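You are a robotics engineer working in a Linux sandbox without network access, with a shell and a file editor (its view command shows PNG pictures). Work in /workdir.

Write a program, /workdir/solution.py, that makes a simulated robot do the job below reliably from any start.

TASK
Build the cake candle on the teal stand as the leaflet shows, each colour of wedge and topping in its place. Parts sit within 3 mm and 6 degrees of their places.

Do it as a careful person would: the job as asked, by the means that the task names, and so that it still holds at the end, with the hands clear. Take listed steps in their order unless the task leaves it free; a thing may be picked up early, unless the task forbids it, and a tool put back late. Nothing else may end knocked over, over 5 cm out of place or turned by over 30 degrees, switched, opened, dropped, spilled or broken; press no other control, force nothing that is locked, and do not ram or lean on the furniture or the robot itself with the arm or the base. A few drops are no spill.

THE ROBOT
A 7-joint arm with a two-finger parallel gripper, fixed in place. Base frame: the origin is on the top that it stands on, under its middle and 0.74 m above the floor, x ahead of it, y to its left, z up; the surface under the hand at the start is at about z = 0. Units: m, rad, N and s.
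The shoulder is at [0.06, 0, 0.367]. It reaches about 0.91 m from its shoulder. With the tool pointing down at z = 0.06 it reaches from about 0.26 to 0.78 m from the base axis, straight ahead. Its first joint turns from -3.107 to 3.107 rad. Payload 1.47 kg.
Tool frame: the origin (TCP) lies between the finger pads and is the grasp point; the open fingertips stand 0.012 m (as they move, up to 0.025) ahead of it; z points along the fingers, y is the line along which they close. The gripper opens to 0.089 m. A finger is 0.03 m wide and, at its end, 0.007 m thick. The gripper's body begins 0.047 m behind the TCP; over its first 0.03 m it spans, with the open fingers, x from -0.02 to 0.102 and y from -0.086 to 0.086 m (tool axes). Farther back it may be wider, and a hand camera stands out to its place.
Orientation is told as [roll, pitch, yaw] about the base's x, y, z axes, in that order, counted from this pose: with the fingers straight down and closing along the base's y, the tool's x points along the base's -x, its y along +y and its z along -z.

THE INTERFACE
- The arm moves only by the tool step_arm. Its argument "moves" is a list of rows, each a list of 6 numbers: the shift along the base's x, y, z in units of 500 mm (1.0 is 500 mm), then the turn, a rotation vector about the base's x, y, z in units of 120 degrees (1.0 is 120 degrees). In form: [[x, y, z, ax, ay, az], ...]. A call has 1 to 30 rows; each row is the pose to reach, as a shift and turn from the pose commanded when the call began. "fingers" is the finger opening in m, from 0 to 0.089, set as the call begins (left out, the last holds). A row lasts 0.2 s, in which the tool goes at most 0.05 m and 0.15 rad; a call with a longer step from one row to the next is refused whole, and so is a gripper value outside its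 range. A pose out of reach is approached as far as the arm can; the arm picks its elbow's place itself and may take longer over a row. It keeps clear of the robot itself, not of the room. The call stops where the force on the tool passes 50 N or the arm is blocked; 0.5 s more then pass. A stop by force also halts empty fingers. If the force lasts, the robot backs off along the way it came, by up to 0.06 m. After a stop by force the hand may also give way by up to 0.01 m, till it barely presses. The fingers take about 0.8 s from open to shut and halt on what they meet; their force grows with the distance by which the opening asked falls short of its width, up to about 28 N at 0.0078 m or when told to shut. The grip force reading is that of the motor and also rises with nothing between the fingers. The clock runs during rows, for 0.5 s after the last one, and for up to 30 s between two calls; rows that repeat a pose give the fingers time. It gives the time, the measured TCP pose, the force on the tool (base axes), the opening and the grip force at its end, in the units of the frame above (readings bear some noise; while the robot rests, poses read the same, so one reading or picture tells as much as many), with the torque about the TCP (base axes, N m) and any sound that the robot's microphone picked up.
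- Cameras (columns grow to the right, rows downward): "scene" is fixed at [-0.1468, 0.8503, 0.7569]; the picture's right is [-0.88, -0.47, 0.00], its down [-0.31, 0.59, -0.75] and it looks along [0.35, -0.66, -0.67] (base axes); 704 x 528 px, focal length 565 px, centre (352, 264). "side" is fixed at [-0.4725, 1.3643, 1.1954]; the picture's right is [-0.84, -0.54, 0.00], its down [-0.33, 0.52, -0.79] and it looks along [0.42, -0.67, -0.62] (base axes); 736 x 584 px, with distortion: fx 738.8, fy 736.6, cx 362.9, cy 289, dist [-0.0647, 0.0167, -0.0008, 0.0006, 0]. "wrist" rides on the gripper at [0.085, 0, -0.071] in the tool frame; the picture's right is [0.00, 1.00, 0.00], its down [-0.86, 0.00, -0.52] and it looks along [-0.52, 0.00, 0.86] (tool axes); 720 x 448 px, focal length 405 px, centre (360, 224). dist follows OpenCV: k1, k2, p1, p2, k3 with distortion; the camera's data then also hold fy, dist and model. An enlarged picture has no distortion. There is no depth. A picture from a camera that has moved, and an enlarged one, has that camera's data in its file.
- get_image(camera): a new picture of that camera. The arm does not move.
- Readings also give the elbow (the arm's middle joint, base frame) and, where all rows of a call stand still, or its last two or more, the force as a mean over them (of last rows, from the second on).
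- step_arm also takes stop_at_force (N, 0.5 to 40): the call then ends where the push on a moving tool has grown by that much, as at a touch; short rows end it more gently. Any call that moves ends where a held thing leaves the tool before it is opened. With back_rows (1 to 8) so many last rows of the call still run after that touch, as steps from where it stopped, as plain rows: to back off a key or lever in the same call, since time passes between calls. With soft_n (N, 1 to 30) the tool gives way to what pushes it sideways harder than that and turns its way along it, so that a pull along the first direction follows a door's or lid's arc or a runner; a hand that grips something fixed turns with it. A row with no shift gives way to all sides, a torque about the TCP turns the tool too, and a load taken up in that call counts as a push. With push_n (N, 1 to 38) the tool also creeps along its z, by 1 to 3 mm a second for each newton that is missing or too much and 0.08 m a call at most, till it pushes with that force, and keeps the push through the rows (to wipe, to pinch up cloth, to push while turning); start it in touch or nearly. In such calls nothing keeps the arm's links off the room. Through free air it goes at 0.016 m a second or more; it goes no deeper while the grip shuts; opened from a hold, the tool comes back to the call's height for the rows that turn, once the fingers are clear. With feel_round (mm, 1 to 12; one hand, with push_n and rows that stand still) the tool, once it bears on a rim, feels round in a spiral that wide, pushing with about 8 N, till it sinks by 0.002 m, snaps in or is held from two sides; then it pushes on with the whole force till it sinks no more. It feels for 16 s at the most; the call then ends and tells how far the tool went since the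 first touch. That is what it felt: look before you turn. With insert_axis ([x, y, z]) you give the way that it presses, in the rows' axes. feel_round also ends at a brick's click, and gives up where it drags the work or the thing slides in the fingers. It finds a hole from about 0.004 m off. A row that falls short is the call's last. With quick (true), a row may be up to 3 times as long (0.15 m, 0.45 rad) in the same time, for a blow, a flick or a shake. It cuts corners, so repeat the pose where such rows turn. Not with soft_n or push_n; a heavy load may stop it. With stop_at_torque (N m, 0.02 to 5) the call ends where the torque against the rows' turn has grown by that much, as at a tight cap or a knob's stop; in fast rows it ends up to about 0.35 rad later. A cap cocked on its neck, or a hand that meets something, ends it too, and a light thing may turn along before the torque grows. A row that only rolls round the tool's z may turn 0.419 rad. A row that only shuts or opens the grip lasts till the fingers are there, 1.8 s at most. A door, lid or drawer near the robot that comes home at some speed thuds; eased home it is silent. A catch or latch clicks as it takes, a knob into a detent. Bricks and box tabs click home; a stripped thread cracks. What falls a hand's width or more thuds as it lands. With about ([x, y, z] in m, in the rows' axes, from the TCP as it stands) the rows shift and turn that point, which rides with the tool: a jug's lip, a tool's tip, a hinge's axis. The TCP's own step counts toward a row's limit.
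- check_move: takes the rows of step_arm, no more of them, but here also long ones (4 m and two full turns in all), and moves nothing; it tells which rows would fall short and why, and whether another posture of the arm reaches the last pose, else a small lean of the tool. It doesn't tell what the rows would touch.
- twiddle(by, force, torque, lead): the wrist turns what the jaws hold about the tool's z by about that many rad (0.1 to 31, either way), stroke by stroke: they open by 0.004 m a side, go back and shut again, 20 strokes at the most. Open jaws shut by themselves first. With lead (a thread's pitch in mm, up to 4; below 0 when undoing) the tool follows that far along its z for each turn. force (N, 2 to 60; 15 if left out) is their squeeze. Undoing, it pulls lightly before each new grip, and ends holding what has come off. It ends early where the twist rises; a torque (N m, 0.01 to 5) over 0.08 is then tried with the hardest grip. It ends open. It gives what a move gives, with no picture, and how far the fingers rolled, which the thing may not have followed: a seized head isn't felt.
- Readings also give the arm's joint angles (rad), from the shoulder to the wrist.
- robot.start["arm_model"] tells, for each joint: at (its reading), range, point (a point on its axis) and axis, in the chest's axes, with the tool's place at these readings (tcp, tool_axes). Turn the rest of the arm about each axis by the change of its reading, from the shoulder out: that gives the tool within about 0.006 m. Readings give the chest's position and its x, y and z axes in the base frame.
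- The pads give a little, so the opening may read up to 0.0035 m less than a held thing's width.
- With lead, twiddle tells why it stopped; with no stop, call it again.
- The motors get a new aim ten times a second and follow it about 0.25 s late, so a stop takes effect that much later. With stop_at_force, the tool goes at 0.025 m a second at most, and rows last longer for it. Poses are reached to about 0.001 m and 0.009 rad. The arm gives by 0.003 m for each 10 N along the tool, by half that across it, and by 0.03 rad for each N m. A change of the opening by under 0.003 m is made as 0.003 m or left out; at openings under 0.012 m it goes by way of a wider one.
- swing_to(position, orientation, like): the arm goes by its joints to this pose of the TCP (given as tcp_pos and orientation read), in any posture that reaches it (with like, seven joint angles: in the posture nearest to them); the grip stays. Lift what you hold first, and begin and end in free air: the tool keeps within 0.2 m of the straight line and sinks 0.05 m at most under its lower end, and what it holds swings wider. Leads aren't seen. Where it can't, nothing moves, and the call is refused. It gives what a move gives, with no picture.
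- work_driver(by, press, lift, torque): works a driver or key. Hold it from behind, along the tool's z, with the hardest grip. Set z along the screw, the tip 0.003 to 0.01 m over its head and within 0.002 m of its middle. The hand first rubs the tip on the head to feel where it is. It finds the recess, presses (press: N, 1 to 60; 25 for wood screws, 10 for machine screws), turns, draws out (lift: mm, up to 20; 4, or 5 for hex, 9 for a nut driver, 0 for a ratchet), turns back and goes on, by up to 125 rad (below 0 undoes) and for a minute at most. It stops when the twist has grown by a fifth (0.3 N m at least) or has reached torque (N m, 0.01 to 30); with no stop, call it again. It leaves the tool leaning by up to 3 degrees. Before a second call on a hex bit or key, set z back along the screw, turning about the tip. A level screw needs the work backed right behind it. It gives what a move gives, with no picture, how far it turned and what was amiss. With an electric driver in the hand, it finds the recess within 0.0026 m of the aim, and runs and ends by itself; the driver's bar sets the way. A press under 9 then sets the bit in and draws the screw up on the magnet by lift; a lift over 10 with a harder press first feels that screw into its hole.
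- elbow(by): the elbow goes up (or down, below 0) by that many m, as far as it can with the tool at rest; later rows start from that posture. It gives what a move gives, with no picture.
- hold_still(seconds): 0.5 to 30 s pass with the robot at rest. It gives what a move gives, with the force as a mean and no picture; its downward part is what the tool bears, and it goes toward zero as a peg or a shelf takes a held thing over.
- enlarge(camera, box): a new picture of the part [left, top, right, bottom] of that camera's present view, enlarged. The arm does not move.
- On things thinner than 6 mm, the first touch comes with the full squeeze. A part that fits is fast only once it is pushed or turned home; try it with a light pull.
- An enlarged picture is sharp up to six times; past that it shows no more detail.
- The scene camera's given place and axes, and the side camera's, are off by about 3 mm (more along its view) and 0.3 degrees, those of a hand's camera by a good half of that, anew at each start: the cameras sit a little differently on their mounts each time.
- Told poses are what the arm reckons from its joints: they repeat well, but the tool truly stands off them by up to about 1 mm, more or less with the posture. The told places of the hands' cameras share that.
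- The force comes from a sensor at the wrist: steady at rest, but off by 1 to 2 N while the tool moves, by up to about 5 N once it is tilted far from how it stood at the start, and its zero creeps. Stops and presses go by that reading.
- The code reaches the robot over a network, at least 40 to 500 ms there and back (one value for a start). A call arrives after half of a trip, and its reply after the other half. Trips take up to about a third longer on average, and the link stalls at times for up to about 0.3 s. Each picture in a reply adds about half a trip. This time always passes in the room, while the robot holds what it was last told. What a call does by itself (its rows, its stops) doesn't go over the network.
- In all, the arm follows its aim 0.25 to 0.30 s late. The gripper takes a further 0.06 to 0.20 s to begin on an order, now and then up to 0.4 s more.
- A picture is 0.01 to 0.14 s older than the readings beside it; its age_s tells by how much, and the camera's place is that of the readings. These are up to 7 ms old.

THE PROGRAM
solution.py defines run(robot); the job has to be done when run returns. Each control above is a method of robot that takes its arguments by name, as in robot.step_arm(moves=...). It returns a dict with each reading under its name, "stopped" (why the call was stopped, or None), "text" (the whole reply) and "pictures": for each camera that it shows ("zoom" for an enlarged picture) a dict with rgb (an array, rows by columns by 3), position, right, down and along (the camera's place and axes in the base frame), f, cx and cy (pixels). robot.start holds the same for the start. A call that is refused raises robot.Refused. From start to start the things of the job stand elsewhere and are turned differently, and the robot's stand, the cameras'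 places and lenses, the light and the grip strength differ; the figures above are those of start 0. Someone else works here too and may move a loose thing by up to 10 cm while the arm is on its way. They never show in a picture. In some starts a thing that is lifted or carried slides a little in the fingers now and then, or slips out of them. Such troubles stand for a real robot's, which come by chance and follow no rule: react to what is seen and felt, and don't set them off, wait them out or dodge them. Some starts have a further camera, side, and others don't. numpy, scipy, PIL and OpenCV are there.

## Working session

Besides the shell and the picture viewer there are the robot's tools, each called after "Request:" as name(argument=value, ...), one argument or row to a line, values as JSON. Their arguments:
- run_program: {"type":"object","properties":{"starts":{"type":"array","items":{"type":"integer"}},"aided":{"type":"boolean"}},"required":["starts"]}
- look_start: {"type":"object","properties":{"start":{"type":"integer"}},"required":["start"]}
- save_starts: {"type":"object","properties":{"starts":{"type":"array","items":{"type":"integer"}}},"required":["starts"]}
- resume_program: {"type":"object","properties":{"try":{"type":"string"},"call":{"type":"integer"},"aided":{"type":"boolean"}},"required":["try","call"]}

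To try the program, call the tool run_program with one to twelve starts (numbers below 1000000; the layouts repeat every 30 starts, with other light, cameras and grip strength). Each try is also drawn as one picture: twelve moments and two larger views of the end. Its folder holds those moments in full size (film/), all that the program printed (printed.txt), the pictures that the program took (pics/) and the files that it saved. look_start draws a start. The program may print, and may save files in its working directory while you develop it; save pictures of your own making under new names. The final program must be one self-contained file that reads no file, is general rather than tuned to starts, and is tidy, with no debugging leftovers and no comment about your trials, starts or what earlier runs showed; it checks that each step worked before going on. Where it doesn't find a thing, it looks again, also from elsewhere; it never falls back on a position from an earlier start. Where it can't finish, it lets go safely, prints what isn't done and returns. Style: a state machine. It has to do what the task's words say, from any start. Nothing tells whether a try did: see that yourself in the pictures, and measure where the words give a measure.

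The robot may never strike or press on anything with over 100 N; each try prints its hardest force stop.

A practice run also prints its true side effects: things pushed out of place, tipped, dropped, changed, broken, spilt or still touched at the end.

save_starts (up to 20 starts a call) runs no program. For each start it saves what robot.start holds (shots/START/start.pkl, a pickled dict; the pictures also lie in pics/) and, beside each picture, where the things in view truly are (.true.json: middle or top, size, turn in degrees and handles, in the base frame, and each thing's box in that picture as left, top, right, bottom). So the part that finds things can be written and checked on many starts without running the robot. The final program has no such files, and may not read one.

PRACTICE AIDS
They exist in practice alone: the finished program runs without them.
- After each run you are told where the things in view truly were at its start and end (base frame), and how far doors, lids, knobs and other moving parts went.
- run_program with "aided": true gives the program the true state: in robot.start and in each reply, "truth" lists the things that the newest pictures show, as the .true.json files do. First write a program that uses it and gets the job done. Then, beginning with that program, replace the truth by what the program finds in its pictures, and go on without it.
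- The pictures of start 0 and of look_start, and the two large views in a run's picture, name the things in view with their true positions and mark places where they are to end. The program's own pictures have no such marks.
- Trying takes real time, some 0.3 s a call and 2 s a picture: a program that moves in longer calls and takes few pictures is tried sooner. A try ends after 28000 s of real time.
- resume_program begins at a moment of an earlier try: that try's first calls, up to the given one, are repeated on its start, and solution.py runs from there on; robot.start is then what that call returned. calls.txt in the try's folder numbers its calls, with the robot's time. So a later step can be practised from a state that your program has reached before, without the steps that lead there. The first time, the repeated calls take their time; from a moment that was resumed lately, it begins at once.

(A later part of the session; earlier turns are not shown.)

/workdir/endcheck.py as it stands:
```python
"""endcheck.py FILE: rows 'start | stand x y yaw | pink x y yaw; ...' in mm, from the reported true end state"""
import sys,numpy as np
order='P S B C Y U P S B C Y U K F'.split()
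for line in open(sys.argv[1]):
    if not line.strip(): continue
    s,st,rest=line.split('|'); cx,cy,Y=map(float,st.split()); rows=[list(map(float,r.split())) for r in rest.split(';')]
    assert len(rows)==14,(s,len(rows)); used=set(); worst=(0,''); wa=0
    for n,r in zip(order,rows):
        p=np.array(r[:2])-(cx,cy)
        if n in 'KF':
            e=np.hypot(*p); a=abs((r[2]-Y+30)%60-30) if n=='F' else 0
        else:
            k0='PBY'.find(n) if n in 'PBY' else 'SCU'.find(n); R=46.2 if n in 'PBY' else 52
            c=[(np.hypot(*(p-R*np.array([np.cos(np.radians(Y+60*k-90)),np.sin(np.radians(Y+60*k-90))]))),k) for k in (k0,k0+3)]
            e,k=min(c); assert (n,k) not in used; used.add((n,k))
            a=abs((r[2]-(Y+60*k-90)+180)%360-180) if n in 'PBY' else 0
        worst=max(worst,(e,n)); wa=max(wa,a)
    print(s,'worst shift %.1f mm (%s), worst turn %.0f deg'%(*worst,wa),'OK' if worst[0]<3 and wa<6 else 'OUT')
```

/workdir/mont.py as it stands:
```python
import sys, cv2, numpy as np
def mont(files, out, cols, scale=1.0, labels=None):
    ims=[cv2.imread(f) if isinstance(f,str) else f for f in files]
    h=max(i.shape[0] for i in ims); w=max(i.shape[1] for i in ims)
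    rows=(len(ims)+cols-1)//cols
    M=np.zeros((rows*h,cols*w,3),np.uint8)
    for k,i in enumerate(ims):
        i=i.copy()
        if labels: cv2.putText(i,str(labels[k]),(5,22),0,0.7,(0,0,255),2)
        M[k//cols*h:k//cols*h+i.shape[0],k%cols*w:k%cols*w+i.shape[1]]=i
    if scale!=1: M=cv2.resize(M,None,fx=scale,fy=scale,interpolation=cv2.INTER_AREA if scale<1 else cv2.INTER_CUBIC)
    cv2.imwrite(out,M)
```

Request:
run_program(
  starts=[460,462,464,466,468,470,472,474,475,476,477,478],
)

```text
start 460: the program ran to its end; ended at 915 s after 502 calls; force stops 0; side effects: none; picture: runs/037_start460/film.png
truly, at the start (base frame, m): pink wax cake wedge middle [0.688, 0.369, 0.024], turned 35.0 degrees; wax strawberry middle [0.58, -0.001, 0.018], turned 87.0 degrees; brown wax cake wedge middle [0.347, -0.032, 0.024], turned -137.0 degrees; wax cream swirl middle [0.503, 0.23, 0.017], turned 132.0 degrees; yellow wax cake wedge middle [0.771, 0.093, 0.024], turned 144.0 degrees; wax blueberry middle [0.348, -0.118, 0.013], turned 170.0 degrees; pink wax cake wedge middle [0.327, 0.206, 0.024], turned -56.0 degrees; wax strawberry middle [0.4, -0.343, 0.018], turned 94.0 degrees; brown wax cake wedge middle [0.438, 0.292, 0.024], turned -28.0 degrees; wax cream swirl middle [0.281, -0.211, 0.017], turned 51.0 degrees; yellow wax cake wedge middle [0.243, -0.093, 0.024], turned 24.0 degrees; wax blueberry middle [0.363, -0.103, 0.009], turned 12.0 degrees; cream centre candle middle [0.569, 0.235, 0.045], turned 49.0 degrees; purple wax flower middle [0.234, -0.253, 0.007], turned 76.0 degrees; teal cake stand middle [0.46, 0.078, 0.018], turned -135.0 degrees; green dinner candle middle [0.796, 0.33, 0.067], turned -135.0 degrees
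truly, at the end (base frame, m): pink wax cake wedge middle [0.427, 0.111, 0.054], turned 135.0 degrees; wax strawberry middle [0.423, 0.115, 0.079], turned 88.0 degrees; brown wax cake wedge middle [0.505, 0.09, 0.054], turned 15.0 degrees; wax cream swirl middle [0.41, 0.064, 0.078], turned -124.0 degrees; yellow wax cake wedge middle [0.447, 0.033, 0.054], turned -105.0 degrees; wax blueberry middle [0.473, 0.129, 0.074], turned -55.0 degrees; pink wax cake wedge middle [0.493, 0.045, 0.054], turned -45.0 degrees; wax strawberry middle [0.497, 0.041, 0.079], turned 153.0 degrees; brown wax cake wedge middle [0.415, 0.066, 0.054], turned -166.0 degrees; wax cream swirl middle [0.51, 0.092, 0.078], turned -10.0 degrees; yellow wax cake wedge middle [0.472, 0.123, 0.054], turned 75.0 degrees; wax blueberry middle [0.446, 0.027, 0.074], turned 95.0 degrees; cream centre candle middle [0.46, 0.077, 0.075], turned 19.0 degrees; purple wax flower middle [0.46, 0.077, 0.105], turned -14.0 degrees; teal cake stand middle [0.46, 0.078, 0.018], turned -135.0 degrees; topping rack middle [0.417, -0.163, 0.009], turned -135.0 degrees
The yellow wedge slipped out of the fingers.
The cake is built.

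start 462: the program ran to its end; ended at 683 s after 365 calls; force stops 0; side effects: none; picture: runs/037_start462/film.png
truly, at the start (base frame, m): pink wax cake wedge middle [0.748, 0.339, 0.024], turned 13.0 degrees; wax strawberry middle [0.22, 0.078, 0.018], turned -135.0 degrees; brown wax cake wedge middle [0.396, 0.358, 0.024], turned 157.0 degrees; wax cream swirl middle [0.295, 0.056, 0.017], turned 175.0 degrees; yellow wax cake wedge middle [0.522, 0.467, 0.024], turned -135.0 degrees; wax blueberry middle [0.349, -0.015, 0.013], turned -8.0 degrees; pink wax cake wedge middle [0.228, -0.129, 0.024], turned 64.0 degrees; wax strawberry middle [0.613, 0.281, 0.018], turned -76.0 degrees; brown wax cake wedge middle [0.566, 0.126, 0.024], turned 25.0 degrees; wax cream swirl middle [0.307, 0.26, 0.017], turned -73.0 degrees; yellow wax cake wedge middle [0.392, 0.072, 0.024], turned -105.0 degrees; wax blueberry middle [0.303, 0.327, 0.013], turned -69.0 degrees; cream centre candle middle [0.641, 0.374, 0.045], turned -149.0 degrees; purple wax flower middle [0.196, 0.13, 0.007], turned -63.0 degrees; topping rack middle [0.417, -0.021, 0.009], turned -135.0 degrees; leaflet middle [0.672, -0.008, 0.133], turned -135.0 degrees
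truly, at the end (base frame, m): pink wax cake wedge middle [0.427, 0.252, 0.054], turned 135.0 degrees; wax strawberry middle [0.497, 0.182, 0.079], turned -135.0 degrees; brown wax cake wedge middle [0.506, 0.231, 0.054], turned 14.0 degrees; wax cream swirl middle [0.409, 0.206, 0.078], turned -171.0 degrees; yellow wax cake wedge middle [0.448, 0.173, 0.054], turned -105.0 degrees; wax blueberry middle [0.446, 0.168, 0.074], turned -6.0 degrees; pink wax cake wedge middle [0.493, 0.186, 0.054], turned -45.0 degrees; wax strawberry middle [0.422, 0.257, 0.079], turned -138.0 degrees; brown wax cake wedge middle [0.415, 0.208, 0.054], turned -165.0 degrees; wax cream swirl middle [0.512, 0.232, 0.078], turned -72.0 degrees; yellow wax cake wedge middle [0.471, 0.263, 0.054], turned 75.0 degrees; wax blueberry middle [0.473, 0.268, 0.074], turned 64.0 degrees; cream centre candle middle [0.46, 0.219, 0.075], turned 167.0 degrees; purple wax flower middle [0.459, 0.219, 0.105], turned 44.0 degrees; teal cake stand middle [0.46, 0.219, 0.018], turned -135.0 degrees; topping rack middle [0.417, -0.021, 0.009], turned -135.0 degrees
The cake is built.

start 464: the program ran to its end; ended at 1000 s after 478 calls; force stops 0; side effects: none; picture: runs/037_start464/film.png
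truly, at the start (base frame, m): pink wax cake wedge middle [0.662, 0.02, 0.024], turned 84.0 degrees; wax strawberry middle [0.246, -0.42, 0.012], turned -58.0 degrees; brown wax cake wedge middle [0.483, -0.055, 0.024], turned 22.0 degrees; wax cream swirl middle [0.289, -0.298, 0.017], turned 35.0 degrees; yellow wax cake wedge middle [0.739, -0.456, 0.024], turned -155.0 degrees; wax blueberry middle [0.132, -0.553, 0.013], turned 107.0 degrees; pink wax cake wedge middle [0.134, -0.282, 0.024], turned 163.0 degrees; wax strawberry middle [0.371, -0.052, 0.018], turned -78.0 degrees; brown wax cake wedge middle [0.64, -0.157, 0.024], turned -104.0 degrees; wax cream swirl middle [0.146, -0.178, 0.017], turned -14.0 degrees; yellow wax cake wedge middle [0.256, -0.205, 0.024], turned 11.0 degrees; wax blueberry middle [0.413, -0.35, 0.013], turned 131.0 degrees; cream centre candle middle [0.559, -0.25, 0.045], turned 120.0 degrees; purple wax flower middle [0.186, -0.077, 0.007], turned -78.0 degrees; topping rack middle [0.227, -0.369, 0.009], turned -179.0 degrees; teal cake stand middle [0.43, -0.22, 0.018], turned 180.0 degrees
truly, at the end (base frame, m): pink wax cake wedge middle [0.429, -0.174, 0.054], turned 90.0 degrees; wax strawberry middle [0.429, -0.169, 0.079], turned 22.0 degrees; brown wax cake wedge middle [0.47, -0.243, 0.054], turned -30.0 degrees; wax cream swirl middle [0.474, -0.246, 0.078], turned 125.0 degrees; yellow wax cake wedge middle [0.47, -0.196, 0.054], turned 30.0 degrees; wax blueberry middle [0.385, -0.247, 0.074], turned -76.0 degrees; pink wax cake wedge middle [0.43, -0.267, 0.054], turned -90.0 degrees; wax strawberry middle [0.43, -0.274, 0.079], turned 162.0 degrees; brown wax cake wedge middle [0.39, -0.197, 0.054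], turned 150.0 degrees; wax cream swirl middle [0.385, -0.194, 0.078], turned -150.0 degrees; yellow wax cake wedge middle [0.39, -0.244, 0.054], turned -150.0 degrees; wax blueberry middle [0.475, -0.193, 0.074], turned -78.0 degrees; cream centre candle middle [0.43, -0.221, 0.075], turned -32.0 degrees; purple wax flower middle [0.431, -0.221, 0.105], turned -60.0 degrees; teal cake stand middle [0.43, -0.22, 0.018], turned 180.0 degrees; topping rack middle [0.227, -0.369, 0.009], turned -179.0 degrees
The cake is built.

start 466: the program ran to its end; ended at 803 s after 405 calls; force stops 0; side effects: none; picture: runs/037_start466/film.png
truly, at the start (base frame, m): pink wax cake wedge middle [0.136, 0.548, 0.024], turned 21.0 degrees; wax strawberry middle [0.386, 0.439, 0.018], turned -128.0 degrees; brown wax cake wedge middle [0.317, 0.123, 0.024], turned -15.0 degrees; wax cream swirl middle [0.252, 0.078, 0.017], turned 75.0 degrees; yellow wax cake wedge middle [0.308, 0.548, 0.024], turned 79.0 degrees; wax blueberry middle [0.342, 0.091, 0.012], turned -103.0 degrees; pink wax cake wedge middle [0.104, 0.293, 0.024], turned -166.0 degrees; wax strawberry middle [0.465, 0.155, 0.012], turned 85.0 degrees; brown wax cake wedge middle [0.117, 0.424, 0.024], turned -27.0 degrees; wax cream swirl middle [0.501, 0.071, 0.017], turned 47.0 degrees; yellow wax cake wedge middle [0.309, 0.24, 0.024], turned -166.0 degrees; wax blueberry middle [0.366, -0.061, 0.013], turned 81.0 degrees; cream centre candle middle [0.24, 0.692, 0.045], turned -168.0 degrees; purple wax flower middle [0.224, -0.027, 0.007], turned 167.0 degrees; teal cake stand middle [0.27, 0.38, 0.018], turned -90.0 degrees
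truly, at the end (base frame, m): pink wax cake wedge middle [0.317, 0.381, 0.054], turned 0.0 degrees; wax strawberry middle [0.323, 0.38, 0.079], turned 172.0 degrees; brown wax cake wedge middle [0.247, 0.341, 0.054], turned -120.0 degrees; wax cream swirl middle [0.244, 0.335, 0.078], turned 18.0 degrees; yellow wax cake wedge middle [0.248, 0.421, 0.054], turned 120.0 degrees; wax blueberry middle [0.245, 0.425, 0.074], turned -172.0 degrees; pink wax cake wedge middle [0.224, 0.38, 0.054], turned 180.0 degrees; wax strawberry middle [0.219, 0.38, 0.079], turned 45.0 degrees; brown wax cake wedge middle [0.294, 0.42, 0.054], turned 60.0 degrees; wax cream swirl middle [0.297, 0.425, 0.078], turned 169.0 degrees; yellow wax cake wedge middle [0.294, 0.34, 0.054], turned -60.0 degrees; wax blueberry middle [0.296, 0.335, 0.074], turned -84.0 degrees; cream centre candle middle [0.27, 0.38, 0.075], turned -152.0 degrees; purple wax flower middle [0.27, 0.379, 0.105], turned 90.0 degrees; teal cake stand middle [0.27, 0.38, 0.018], turned -90.0 degrees; topping rack middle [0.41, 0.18, 0.009], turned -90.0 degrees
The cake is built.

start 468: the program ran to its end; ended at 778 s after 379 calls; force stops 0; side effects: none; picture: runs/037_start468/film.png
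truly, at the start (base frame, m): pink wax cake wedge middle [0.439, -0.333, 0.024], turned -61.0 degrees; wax strawberry middle [0.656, -0.397, 0.018], turned -9.0 degrees; brown wax cake wedge middle [0.354, -0.09, 0.024], turned -76.0 degrees; wax cream swirl middle [0.43, 0.064, 0.017], turned -12.0 degrees; yellow wax cake wedge middle [0.323, -0.337, 0.024], turned 36.0 degrees; wax blueberry middle [0.57, -0.177, 0.009], turned -51.0 degrees; pink wax cake wedge middle [0.697, -0.3, 0.024], turned -144.0 degrees; wax strawberry middle [0.616, -0.344, 0.018], turned -143.0 degrees; brown wax cake wedge middle [0.257, 0.048, 0.024], turned 116.0 degrees; wax cream swirl middle [0.526, -0.32, 0.017], turned -138.0 degrees; yellow wax cake wedge middle [0.87, -0.22, 0.024], turned 88.0 degrees; wax blueberry middle [0.566, -0.27, 0.013], turned -3.0 degrees; cream centre candle middle [0.332, 0.149, 0.045], turned -139.0 degrees; purple wax flower middle [0.375, -0.243, 0.007], turned -163.0 degrees; green dinner candle middle [0.236, 0.16, 0.067], turned -45.0 degrees; red dinner candle middle [0.197, 0.199, 0.047], turned -45.0 degrees
truly, at the end (base frame, m): pink wax cake wedge middle [0.456, -0.21, 0.054], turned -135.0 degrees; wax strawberry middle [0.525, -0.14, 0.079], turned 65.0 degrees; brown wax cake wedge middle [0.476, -0.132, 0.054], turned 105.0 degrees; wax cream swirl middle [0.475, -0.126, 0.078], turned -40.0 degrees; yellow wax cake wedge middle [0.534, -0.188, 0.054], turned -15.0 degrees; wax blueberry middle [0.54, -0.19, 0.074], turned -38.0 degrees; pink wax cake wedge middle [0.521, -0.144, 0.054], turned 45.0 degrees; wax strawberry middle [0.452, -0.215, 0.079], turned 141.0 degrees; brown wax cake wedge middle [0.501, -0.221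, 0.054], turned -75.0 degrees; wax cream swirl middle [0.502, -0.228, 0.078], turned 162.0 degrees; yellow wax cake wedge middle [0.443, -0.164, 0.054], turned 165.0 degrees; wax blueberry middle [0.437, -0.163, 0.074], turned -109.0 degrees; cream centre candle middle [0.488, -0.177, 0.075], turned -34.0 degrees; purple wax flower middle [0.488, -0.178, 0.105], turned -106.0 degrees; teal cake stand middle [0.488, -0.177, 0.018], turned -45.0 degrees; leaflet middle [0.718, 0.024, 0.133], turned -48.0 degrees
The cake is built.

start 470: the program ran to its end; ended at 689 s after 339 calls; force stops 0; side effects: none; picture: runs/037_start470/film.png
truly, at the start (base frame, m): pink wax cake wedge middle [0.468, 0.558, 0.024], turned -69.0 degrees; wax strawberry middle [0.657, 0.183, 0.018], turned 131.0 degrees; brown wax cake wedge middle [0.43, 0.428, 0.024], turned 49.0 degrees; wax cream swirl middle [0.419, 0.165, 0.017], turned 105.0 degrees; yellow wax cake wedge middle [0.583, 0.437, 0.024], turned -40.0 degrees; wax blueberry middle [0.314, 0.037, 0.013], turned -55.0 degrees; pink wax cake wedge middle [0.346, 0.208, 0.024], turned -122.0 degrees; wax strawberry middle [0.319, 0.132, 0.018], turned -141.0 degrees; brown wax cake wedge middle [0.325, 0.331, 0.024], turned 172.0 degrees; wax cream swirl middle [0.617, 0.205, 0.017], turned 125.0 degrees; yellow wax cake wedge middle [0.379, -0.223, 0.024], turned -36.0 degrees; wax blueberry middle [0.617, 0.305, 0.013], turned -158.0 degrees; cream centre candle middle [0.748, 0.324, 0.045], turned -73.0 degrees; purple wax flower middle [0.479, -0.049, 0.007], turned 173.0 degrees; topping rack middle [0.453, 0.014, 0.009], turned -135.0 degrees; teal cake stand middle [0.495, 0.255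, 0.018], turned -135.0 degrees
truly, at the end (base frame, m): pink wax cake wedge middle [0.528, 0.222, 0.054], turned -45.0 degrees; wax strawberry middle [0.457, 0.292, 0.079], turned -3.0 degrees; brown wax cake wedge middle [0.451, 0.243, 0.054], turned -165.0 degrees; wax cream swirl middle [0.445, 0.241, 0.078], turned -106.0 degrees; yellow wax cake wedge middle [0.484, 0.21, 0.054], turned -105.0 degrees; wax blueberry middle [0.483, 0.205, 0.074], turned -114.0 degrees; pink wax cake wedge middle [0.462, 0.288, 0.054], turned 134.0 degrees; wax strawberry middle [0.532, 0.218, 0.079], turned -35.0 degrees; brown wax cake wedge middle [0.539, 0.266, 0.054], turned 15.0 degrees; wax cream swirl middle [0.544, 0.268, 0.078], turned 45.0 degrees; yellow wax cake wedge middle [0.507, 0.3, 0.054], turned 75.0 degrees; wax blueberry middle [0.509, 0.305, 0.074], turned -99.0 degrees; cream centre candle middle [0.495, 0.254, 0.075], turned -42.0 degrees; purple wax flower middle [0.496, 0.255, 0.105], turned 106.0 degrees; teal cake stand middle [0.495, 0.255, 0.018], turned -135.0 degrees; topping rack middle [0.453, 0.014, 0.009], turned -135.0 degrees
The cake is built.

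start 472: the program ran to its end; ended at 714 s after 365 calls; force stops 0; side effects: none; picture: runs/037_start472/film.png
truly, at the start (base frame, m): pink wax cake wedge middle [0.4, 0.701, 0.024], turned -35.0 degrees; wax strawberry middle [0.272, 0.282, 0.018], turned 76.0 degrees; brown wax cake wedge middle [0.11, 0.52, 0.024], turned 170.0 degrees; wax cream swirl middle [0.403, 0.515, 0.017], turned 57.0 degrees; yellow wax cake wedge middle [0.247, 0.7, 0.024], turned 25.0 degrees; wax blueberry middle [0.477, 0.097, 0.013], turned -105.0 degrees; pink wax cake wedge middle [0.56, 0.166, 0.024], turned 0.0 degrees; wax strawberry middle [0.302, 0.547, 0.018], turned 107.0 degrees; brown wax cake wedge middle [0.206, 0.568, 0.024], turned -115.0 degrees; wax cream swirl middle [0.344, 0.194, 0.017], turned 48.0 degrees; yellow wax cake wedge middle [0.297, 0.034, 0.024], turned 61.0 degrees; wax blueberry middle [0.229, 0.245, 0.013], turned -107.0 degrees; cream centre candle middle [0.137, 0.672, 0.045], turned -179.0 degrees; purple wax flower middle [0.142, 0.361, 0.007], turned 144.0 degrees; teal cake stand middle [0.27, 0.43, 0.018], turned -90.0 degrees
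truly, at the end (base frame, m): pink wax cake wedge middle [0.224, 0.431, 0.054], turned 180.0 degrees; wax strawberry middle [0.322, 0.43, 0.079], turned 91.0 degrees; brown wax cake wedge middle [0.293, 0.47, 0.054], turned 60.0 degrees; wax cream swirl middle [0.244, 0.385, 0.078], turned 38.0 degrees; yellow wax cake wedge middle [0.247, 0.469, 0.054], turned 120.0 degrees; wax blueberry middle [0.296, 0.384, 0.074], turned -106.0 degrees; pink wax cake wedge middle [0.317, 0.43, 0.054], turned 0.0 degrees; wax strawberry middle [0.219, 0.431, 0.079], turned -146.0 degrees; brown wax cake wedge middle [0.248, 0.39, 0.054], turned -120.0 degrees; wax cream swirl middle [0.296, 0.475, 0.078], turned -171.0 degrees; yellow wax cake wedge middle [0.293, 0.39, 0.054], turned -60.0 degrees; wax blueberry middle [0.244, 0.475, 0.074], turned 28.0 degrees; cream centre candle middle [0.271, 0.431, 0.075], turned 179.0 degrees; purple wax flower middle [0.27, 0.431, 0.105], turned -90.0 degrees; teal cake stand middle [0.27, 0.43, 0.018], turned -90.0 degrees; topping rack middle [0.41, 0.23, 0.009], turned -90.0 degrees
The cake is built.

start 474: the program ran to its end; ended at 807 s after 432 calls; force stops 0; side effects: none; picture: runs/037_start474/film.png
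truly, at the start (base frame, m): pink wax cake wedge middle [0.786, 0.186, 0.024], turned 20.0 degrees; wax strawberry middle [0.419, -0.09, 0.018], turned -94.0 degrees; brown wax cake wedge middle [0.357, 0.206, 0.024], turned -55.0 degrees; wax cream swirl middle [0.303, -0.24, 0.012], turned 171.0 degrees; yellow wax cake wedge middle [0.633, 0.32, 0.024], turned -138.0 degrees; wax blueberry middle [0.279, -0.051, 0.013], turned 38.0 degrees; pink wax cake wedge middle [0.313, 0.016, 0.024], turned -36.0 degrees; wax strawberry middle [0.455, -0.052, 0.012], turned 167.0 degrees; brown wax cake wedge middle [0.637, 0.062, 0.024], turned 87.0 degrees; wax cream swirl middle [0.51, -0.282, 0.017], turned -149.0 degrees; yellow wax cake wedge middle [0.209, -0.15, 0.024], turned -174.0 degrees; wax blueberry middle [0.443, -0.282, 0.013], turned -32.0 degrees; cream centre candle middle [0.595, 0.226, 0.045], turned -81.0 degrees; purple wax flower middle [0.361, -0.057, 0.007], turned -72.0 degrees; topping rack middle [0.422, -0.167, 0.009], turned -135.0 degrees; leaflet middle [0.69, -0.114, 0.133], turned -137.0 degrees
truly, at the end (base frame, m): pink wax cake wedge middle [0.493, 0.045, 0.054], turned -45.0 degrees; wax strawberry middle [0.497, 0.04, 0.079], turned 118.0 degrees; brown wax cake wedge middle [0.416, 0.066, 0.054], turned -165.0 degrees; wax cream swirl middle [0.509, 0.091, 0.078], turned -178.0 degrees; yellow wax cake wedge middle [0.448, 0.034, 0.054], turned -105.0 degrees; wax blueberry middle [0.474, 0.127, 0.074], turned 112.0 degrees; pink wax cake wedge middle [0.428, 0.111, 0.054], turned 135.0 degrees; wax strawberry middle [0.423, 0.115, 0.079], turned 73.0 degrees; brown wax cake wedge middle [0.504, 0.09, 0.054], turned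 15.0 degrees; wax cream swirl middle [0.411, 0.065, 0.078], turned -28.0 degrees; yellow wax cake wedge middle [0.472, 0.122, 0.054], turned 75.0 degrees; wax blueberry middle [0.446, 0.029, 0.074], turned 143.0 degrees; cream centre candle middle [0.46, 0.078, 0.075], turned -80.0 degrees; purple wax flower middle [0.461, 0.077, 0.105], turned -75.0 degrees; teal cake stand middle [0.46, 0.078, 0.018], turned -135.0 degrees; topping rack middle [0.422, -0.167, 0.009], turned -135.0 degrees
The brown wedge slipped out of the fingers.
The cake is built.

start 475: the program ran to its end; ended at 733 s after 350 calls; force stops 0; side effects: none; picture: runs/037_start475/film.png
truly, at the start (base frame, m): pink wax cake wedge middle [0.086, 0.512, 0.024], turned 150.0 degrees; wax strawberry middle [0.433, -0.008, 0.018], turned 109.0 degrees; brown wax cake wedge middle [0.246, 0.112, 0.024], turned 23.0 degrees; wax cream swirl middle [0.233, 0.033, 0.017], turned -108.0 degrees; yellow wax cake wedge middle [0.201, 0.654, 0.024], turned -87.0 degrees; wax blueberry middle [0.346, 0.103, 0.013], turned -169.0 degrees; pink wax cake wedge middle [0.184, 0.204, 0.024], turned -68.0 degrees; wax strawberry middle [0.146, 0.372, 0.018], turned 174.0 degrees; brown wax cake wedge middle [0.217, 0.546, 0.024], turned -6.0 degrees; wax cream swirl middle [0.565, 0.138, 0.017], turned 104.0 degrees; yellow wax cake wedge middle [0.3, 0.224, 0.024], turned -48.0 degrees; wax blueberry middle [0.384, 0.452, 0.013], turned -86.0 degrees; cream centre candle middle [0.35, 0.703, 0.045], turned 31.0 degrees; purple wax flower middle [0.381, -0.045, 0.007], turned 178.0 degrees; topping rack middle [0.41, 0.18, 0.009], turned -90.0 degrees; teal cake stand middle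 [0.27, 0.38, 0.018], turned -90.0 degrees
truly, at the end (base frame, m): pink wax cake wedge middle [0.225, 0.38, 0.054], turned 180.0 degrees; wax strawberry middle [0.323, 0.38, 0.079], turned -176.0 degrees; brown wax cake wedge middle [0.294, 0.42, 0.054], turned 60.0 degrees; wax cream swirl middle [0.298, 0.424, 0.078], turned -161.0 degrees; yellow wax cake wedge middle [0.294, 0.339, 0.054], turned -60.0 degrees; wax blueberry middle [0.244, 0.424, 0.074], turned -155.0 degrees; pink wax cake wedge middle [0.317, 0.38, 0.054], turned 0.0 degrees; wax strawberry middle [0.218, 0.38, 0.079], turned -66.0 degrees; brown wax cake wedge middle [0.247, 0.339, 0.054], turned -120.0 degrees; wax cream swirl middle [0.244, 0.334, 0.078], turned 104.0 degrees; yellow wax cake wedge middle [0.247, 0.419, 0.054], turned 120.0 degrees; wax blueberry middle [0.297, 0.334, 0.074], turned -115.0 degrees; cream centre candle middle [0.271, 0.38, 0.075], turned -15.0 degrees; purple wax flower middle [0.27, 0.381, 0.105], turned 29.0 degrees; teal cake stand middle [0.27, 0.38, 0.018], turned -90.0 degrees; topping rack middle [0.41, 0.18, 0.009], turned -90.0 degrees
The cake is built.

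start 476: the program ran to its end; ended at 741 s after 343 calls; force stops 0; side effects: none; picture: runs/037_start476/film.png
truly, at the start (base frame, m): pink wax cake wedge middle [0.316, 0.736, 0.024], turned -54.0 degrees; wax strawberry middle [0.503, 0.2, 0.018], turned 82.0 degrees; brown wax cake wedge middle [0.111, 0.578, 0.024], turned -57.0 degrees; wax cream swirl middle [0.354, 0.369, 0.017], turned 94.0 degrees; yellow wax cake wedge middle [0.208, 0.691, 0.024], turned -19.0 degrees; wax blueberry middle [0.129, 0.413, 0.013], turned 152.0 degrees; pink wax cake wedge middle [0.257, 0.31, 0.024], turned 20.0 degrees; wax strawberry middle [0.421, 0.523, 0.018], turned -3.0 degrees; brown wax cake wedge middle [0.338, 0.628, 0.024], turned 23.0 degrees; wax cream swirl middle [0.507, 0.107, 0.017], turned -121.0 degrees; yellow wax cake wedge middle [0.094, 0.332, 0.024], turned -69.0 degrees; wax blueberry middle [0.348, 0.299, 0.013], turned 53.0 degrees; cream centre candle middle [0.113, 0.721, 0.045], turned -74.0 degrees; purple wax flower middle [0.231, 0.088, 0.007], turned 171.0 degrees; teal cake stand middle [0.27, 0.48, 0.018], turned -90.0 degrees
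truly, at the end (base frame, m): pink wax cake wedge middle [0.224, 0.48, 0.054], turned 180.0 degrees; wax strawberry middle [0.323, 0.48, 0.079], turned 157.0 degrees; brown wax cake wedge middle [0.247, 0.44, 0.054], turned -120.0 degrees; wax cream swirl middle [0.244, 0.435, 0.078], turned 154.0 degrees; yellow wax cake wedge middle [0.293, 0.439, 0.054], turned -60.0 degrees; wax blueberry middle [0.297, 0.434, 0.074], turned 92.0 degrees; pink wax cake wedge middle [0.316, 0.48, 0.054], turned 0.0 degrees; wax strawberry middle [0.218, 0.479, 0.079], turned 94.0 degrees; brown wax cake wedge middle [0.293, 0.52, 0.054], turned 60.0 degrees; wax cream swirl middle [0.296, 0.526, 0.078], turned -4.0 degrees; yellow wax cake wedge middle [0.246, 0.52, 0.054], turned 120.0 degrees; wax blueberry middle [0.244, 0.525, 0.074], turned 115.0 degrees; cream centre candle middle [0.271, 0.48, 0.075], turned 1.0 degrees; purple wax flower middle [0.27, 0.481, 0.105], turned -150.0 degrees; teal cake stand middle [0.27, 0.48, 0.018], turned -90.0 degrees; topping rack middle [0.41, 0.28, 0.009], turned -90.0 degrees
The cake is built.

start 477: the program ran to its end; ended at 869 s after 372 calls; force stops 0; side effects: none; picture: runs/037_start477/film.png
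truly, at the start (base frame, m): pink wax cake wedge middle [0.425, 0.349, 0.024], turned -114.0 degrees; wax strawberry middle [0.401, 0.213, 0.018], turned -173.0 degrees; brown wax cake wedge middle [0.354, 0.103, 0.024], turned 89.0 degrees; wax cream swirl middle [0.675, 0.193, 0.017], turned 170.0 degrees; yellow wax cake wedge middle [0.751, 0.232, 0.024], turned 163.0 degrees; wax blueberry middle [0.211, -0.171, 0.013], turned -33.0 degrees; pink wax cake wedge middle [0.253, 0.027, 0.024], turned -18.0 degrees; wax strawberry middle [0.476, 0.266, 0.018], turned -125.0 degrees; brown wax cake wedge middle [0.558, 0.348, 0.024], turned -41.0 degrees; wax cream swirl middle [0.272, -0.149, 0.017], turned 123.0 degrees; yellow wax cake wedge middle [0.462, 0.003, 0.024], turned 81.0 degrees; wax blueberry middle [0.688, 0.109, 0.013], turned 88.0 degrees; cream centre candle middle [0.372, 0.29, 0.045], turned 158.0 degrees; purple wax flower middle [0.364, -0.062, 0.007], turned -61.0 degrees; topping rack middle [0.488, -0.092, 0.009], turned -135.0 degrees; leaflet middle [0.76, -0.053, 0.133], turned -135.0 degrees
truly, at the end (base frame, m): pink wax cake wedge middle [0.497, 0.181, 0.054], turned 135.0 degrees; wax strawberry middle [0.494, 0.185, 0.079], turned -67.0 degrees; brown wax cake wedge middle [0.486, 0.136, 0.054], turned -165.0 degrees; wax cream swirl middle [0.481, 0.135, 0.078], turned -70.0 degrees; yellow wax cake wedge middle [0.519, 0.104, 0.054], turned -105.0 degrees; wax blueberry middle [0.517, 0.099, 0.074], turned -94.0 degrees; pink wax cake wedge middle [0.565, 0.116, 0.054], turned -44.0 degrees; wax strawberry middle [0.569, 0.112, 0.079], turned 116.0 degrees; brown wax cake wedge middle [0.576, 0.16, 0.054], turned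 15.0 degrees; wax cream swirl middle [0.582, 0.161, 0.078], turned 96.0 degrees; yellow wax cake wedge middle [0.543, 0.193, 0.054], turned 75.0 degrees; wax blueberry middle [0.544, 0.199, 0.074], turned 11.0 degrees; cream centre candle middle [0.53, 0.148, 0.075], turned -112.0 degrees; purple wax flower middle [0.53, 0.147, 0.105], turned -15.0 degrees; teal cake stand middle [0.53, 0.149, 0.018], turned -135.0 degrees; topping rack middle [0.488, -0.092, 0.009], turned -135.0 degrees
The pink wedge slipped out of the fingers.
The pink wedge slipped out of the fingers.
The brown wedge slipped out of the fingers.
The cake is built.

start 478: the program ran to its end; ended at 1206 s after 509 calls; force stops 0; side effects: none; picture: runs/037_start478/film.png
truly, at the start (base frame, m): pink wax cake wedge middle [0.402, 0.721, 0.024], turned 88.0 degrees; wax strawberry middle [0.43, 0.444, 0.018], turned -110.0 degrees; brown wax cake wedge middle [0.114, 0.451, 0.024], turned 82.0 degrees; wax cream swirl middle [0.371, 0.569, 0.017], turned -178.0 degrees; yellow wax cake wedge middle [0.243, 0.725, 0.024], turned 93.0 degrees; wax blueberry middle [0.194, 0.207, 0.013], turned -118.0 degrees; pink wax cake wedge middle [0.303, 0.104, 0.024], turned 50.0 degrees; wax strawberry middle [0.07, 0.389, 0.018], turned -144.0 degrees; brown wax cake wedge middle [0.034, 0.635, 0.024], turned -1.0 degrees; wax cream swirl middle [0.503, 0.162, 0.017], turned -43.0 degrees; yellow wax cake wedge middle [0.315, 0.277, 0.024], turned 116.0 degrees; wax blueberry middle [0.593, 0.17, 0.013], turned 9.0 degrees; cream centre candle middle [0.318, 0.577, 0.045], turned 6.0 degrees; purple wax flower middle [0.355, 0.023, 0.007], turned -38.0 degrees; topping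 rack middle [0.41, 0.23, 0.009], turned -90.0 degrees; leaflet middle [0.574, 0.413, 0.133], turned -90.0 degrees
truly, at the end (base frame, m): pink wax cake wedge middle [0.223, 0.43, 0.054], turned 180.0 degrees; wax strawberry middle [0.218, 0.431, 0.079], turned -35.0 degrees; brown wax cake wedge middle [0.247, 0.391, 0.054], turned -120.0 degrees; wax cream swirl middle [0.296, 0.476, 0.078], turned -23.0 degrees; yellow wax cake wedge middle [0.294, 0.39, 0.054], turned -60.0 degrees; wax blueberry middle [0.296, 0.385, 0.074], turned -178.0 degrees; pink wax cake wedge middle [0.317, 0.431, 0.054], turned 0.0 degrees; wax strawberry middle [0.323, 0.43, 0.079], turned 5.0 degrees; brown wax cake wedge middle [0.293, 0.471, 0.054], turned 60.0 degrees; wax cream swirl middle [0.244, 0.386, 0.078], turned -74.0 degrees; yellow wax cake wedge middle [0.247, 0.471, 0.054], turned 120.0 degrees; wax blueberry middle [0.243, 0.476, 0.074], turned -127.0 degrees; cream centre candle middle [0.271, 0.43, 0.075], turned 112.0 degrees; purple wax flower middle [0.27, 0.431, 0.105], turned 92.0 degrees; teal cake stand middle [0.27, 0.43, 0.018], turned -90.0 degrees; topping rack middle [0.41, 0.23, 0.009], turned -90.0 degrees
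The cake is built.
```

```bash
cd /workdir && cat > tmp/e037.txt <<'EOF'
460|460 78 -135|427 111 135;423 115;505 90 15;410 64;447 33 -105;473 129;493 45 -45;497 41;415 66 -166;510 92;472 123 75;446 27;460 77;460 77 -14
462|460 219 -135|427 252 135;497 182;506 231 14;409 206;448 173 -105;446 168;493 186 -45;422 257;415 208 -165;512 232;471 263 75;473 268;460 219;459 219 44
464|430 -220 180|429 -174 90;429 -169;470 -243 -30;474 -246;470 -196 30;385 -247;430 -267 -90;430 -274;390 -197 150;385 -194;390 -244 -150;475 -193;430 -221;431 -221 -60
466|270 380 -90|317 381 0;323 380;247 341 -120;244 335;248 421 120;245 425;224 380 180;219 380;294 420 60;297 425;294 340 -60;296 335;270 380;270 379 90
468|488 -177 -45|456 -210 -135;525 -140;476 -132 105;475 -126;534 -188 -15;540 -190;521 -144 45;452 -215;501 -221 -75;502 -228;443 -164 165;437 -163;488 -177;488 -178 -106
470|495 255 -135|528 222 -45;457 292;451 243 -165;445 241;484 210 -105;483 205;462 288 134;532 218;539 266 15;544 268;507 300 75;509 305;495 254;496 255 106
472|270 430 -90|224 431 180;322 430;293 470 60;244 385;247 469 120;296 384;317 430 0;219 431;248 390 -120;296 475;293 390 -60;244 475;271 431;270 431 -90
474|460 78 -135|493 45 -45;497 40;416 66 -165;509 91;448 34 -105;474 127;428 111 135;423 115;504 90 15;411 65;472 122 75;446 29;460 78;461 77 -75
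475|270 380 -90|225 380 180;323 380;294 420 60;298 424;294 339 -60;244 424;317 380 0;218 380;247 339 -120;244 334;247 419 120;297 334;271 380;270 381 29
476|270 480 -90|224 480 180;323 480;247 440 -120;244 435;293 439 -60;297 434;316 480 0;218 479;293 520 60;296 526;246 520 120;244 525;271 480;270 481 -150
477|530 149 -135|497 181 135;494 185;486 136 -165;481 135;519 104 -105;517 99;565 116 -44;569 112;576 160 15;582 161;543 193 75;544 199;530 148;530 147 -15
478|270 430 -90|223 430 180;218 431;247 391 -120;296 476;294 390 -60;296 385;317 431 0;323 430;293 471 60;244 386;247 471 120;243 476;271 430;270 431 92
EOF
python3 endcheck.py tmp/e037.txt; python3 - <<'EOF'
import glob,cv2
from mont import mont
rs=sorted(glob.glob('runs/037_*'))
mont([sorted(glob.glob(r+'/pics/*wrist.png'))[-1] for r in rs],'tmp/m1.png',4,0.62,[r[-3:] for r in rs])
EOF
```

```text
460 worst shift 1.1 mm (Y), worst turn 1 deg OK
462 worst shift 1.8 mm (C), worst turn 1 deg OK
464 worst shift 2.0 mm (S), worst turn 0 deg OK
466 worst shift 1.5 mm (Y), worst turn 0 deg OK
468 worst shift 1.8 mm (U), worst turn 1 deg OK
470 worst shift 1.5 mm (U), worst turn 1 deg OK
472 worst shift 1.4 mm (S), worst turn 0 deg OK
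474 worst shift 1.4 mm (F), worst turn 0 deg OK
475 worst shift 2.3 mm (C), worst turn 1 deg OK
476 worst shift 1.4 mm (U), worst turn 0 deg OK
477 worst shift 2.4 mm (P), worst turn 1 deg OK
478 worst shift 1.4 mm (U), worst turn 2 deg OK
```

View /workdir/tmp/m1.png

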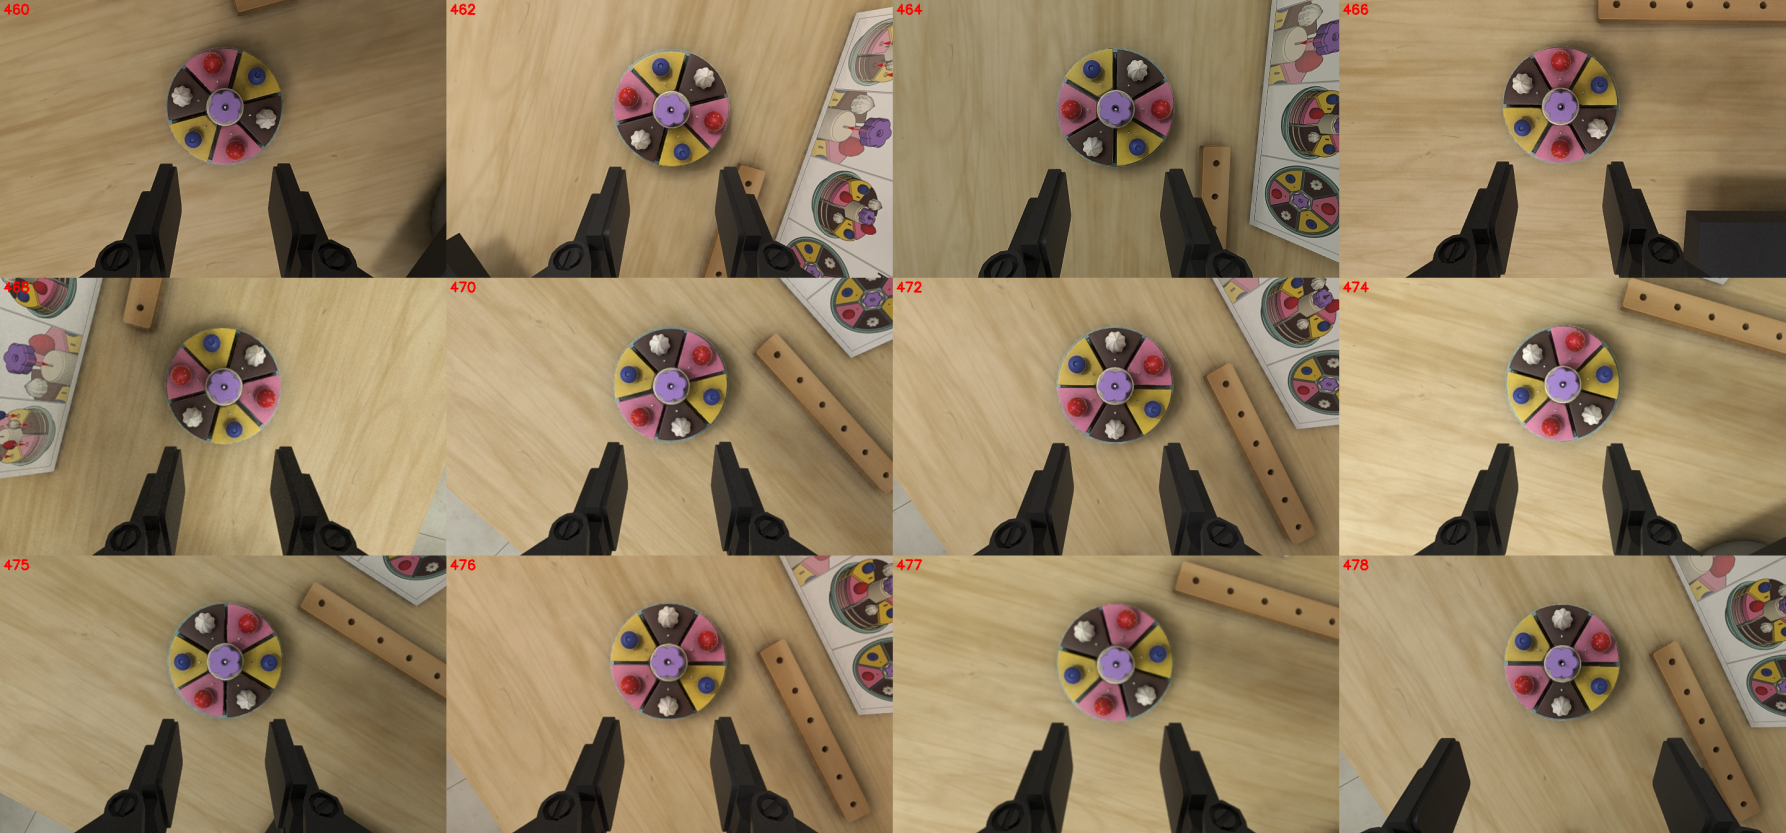

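```bash
cd /workdir && cmp solution.py tmp/final_c.py && echo same && python3 -c "import ast;ast.parse(open('solution.py').read());print('parses')" && wc -l solution.py && grep -nE "open\(|pickle|truth|imread|np\.load" solution.py | head
```

```text
same
parses
2639 solution.py
```

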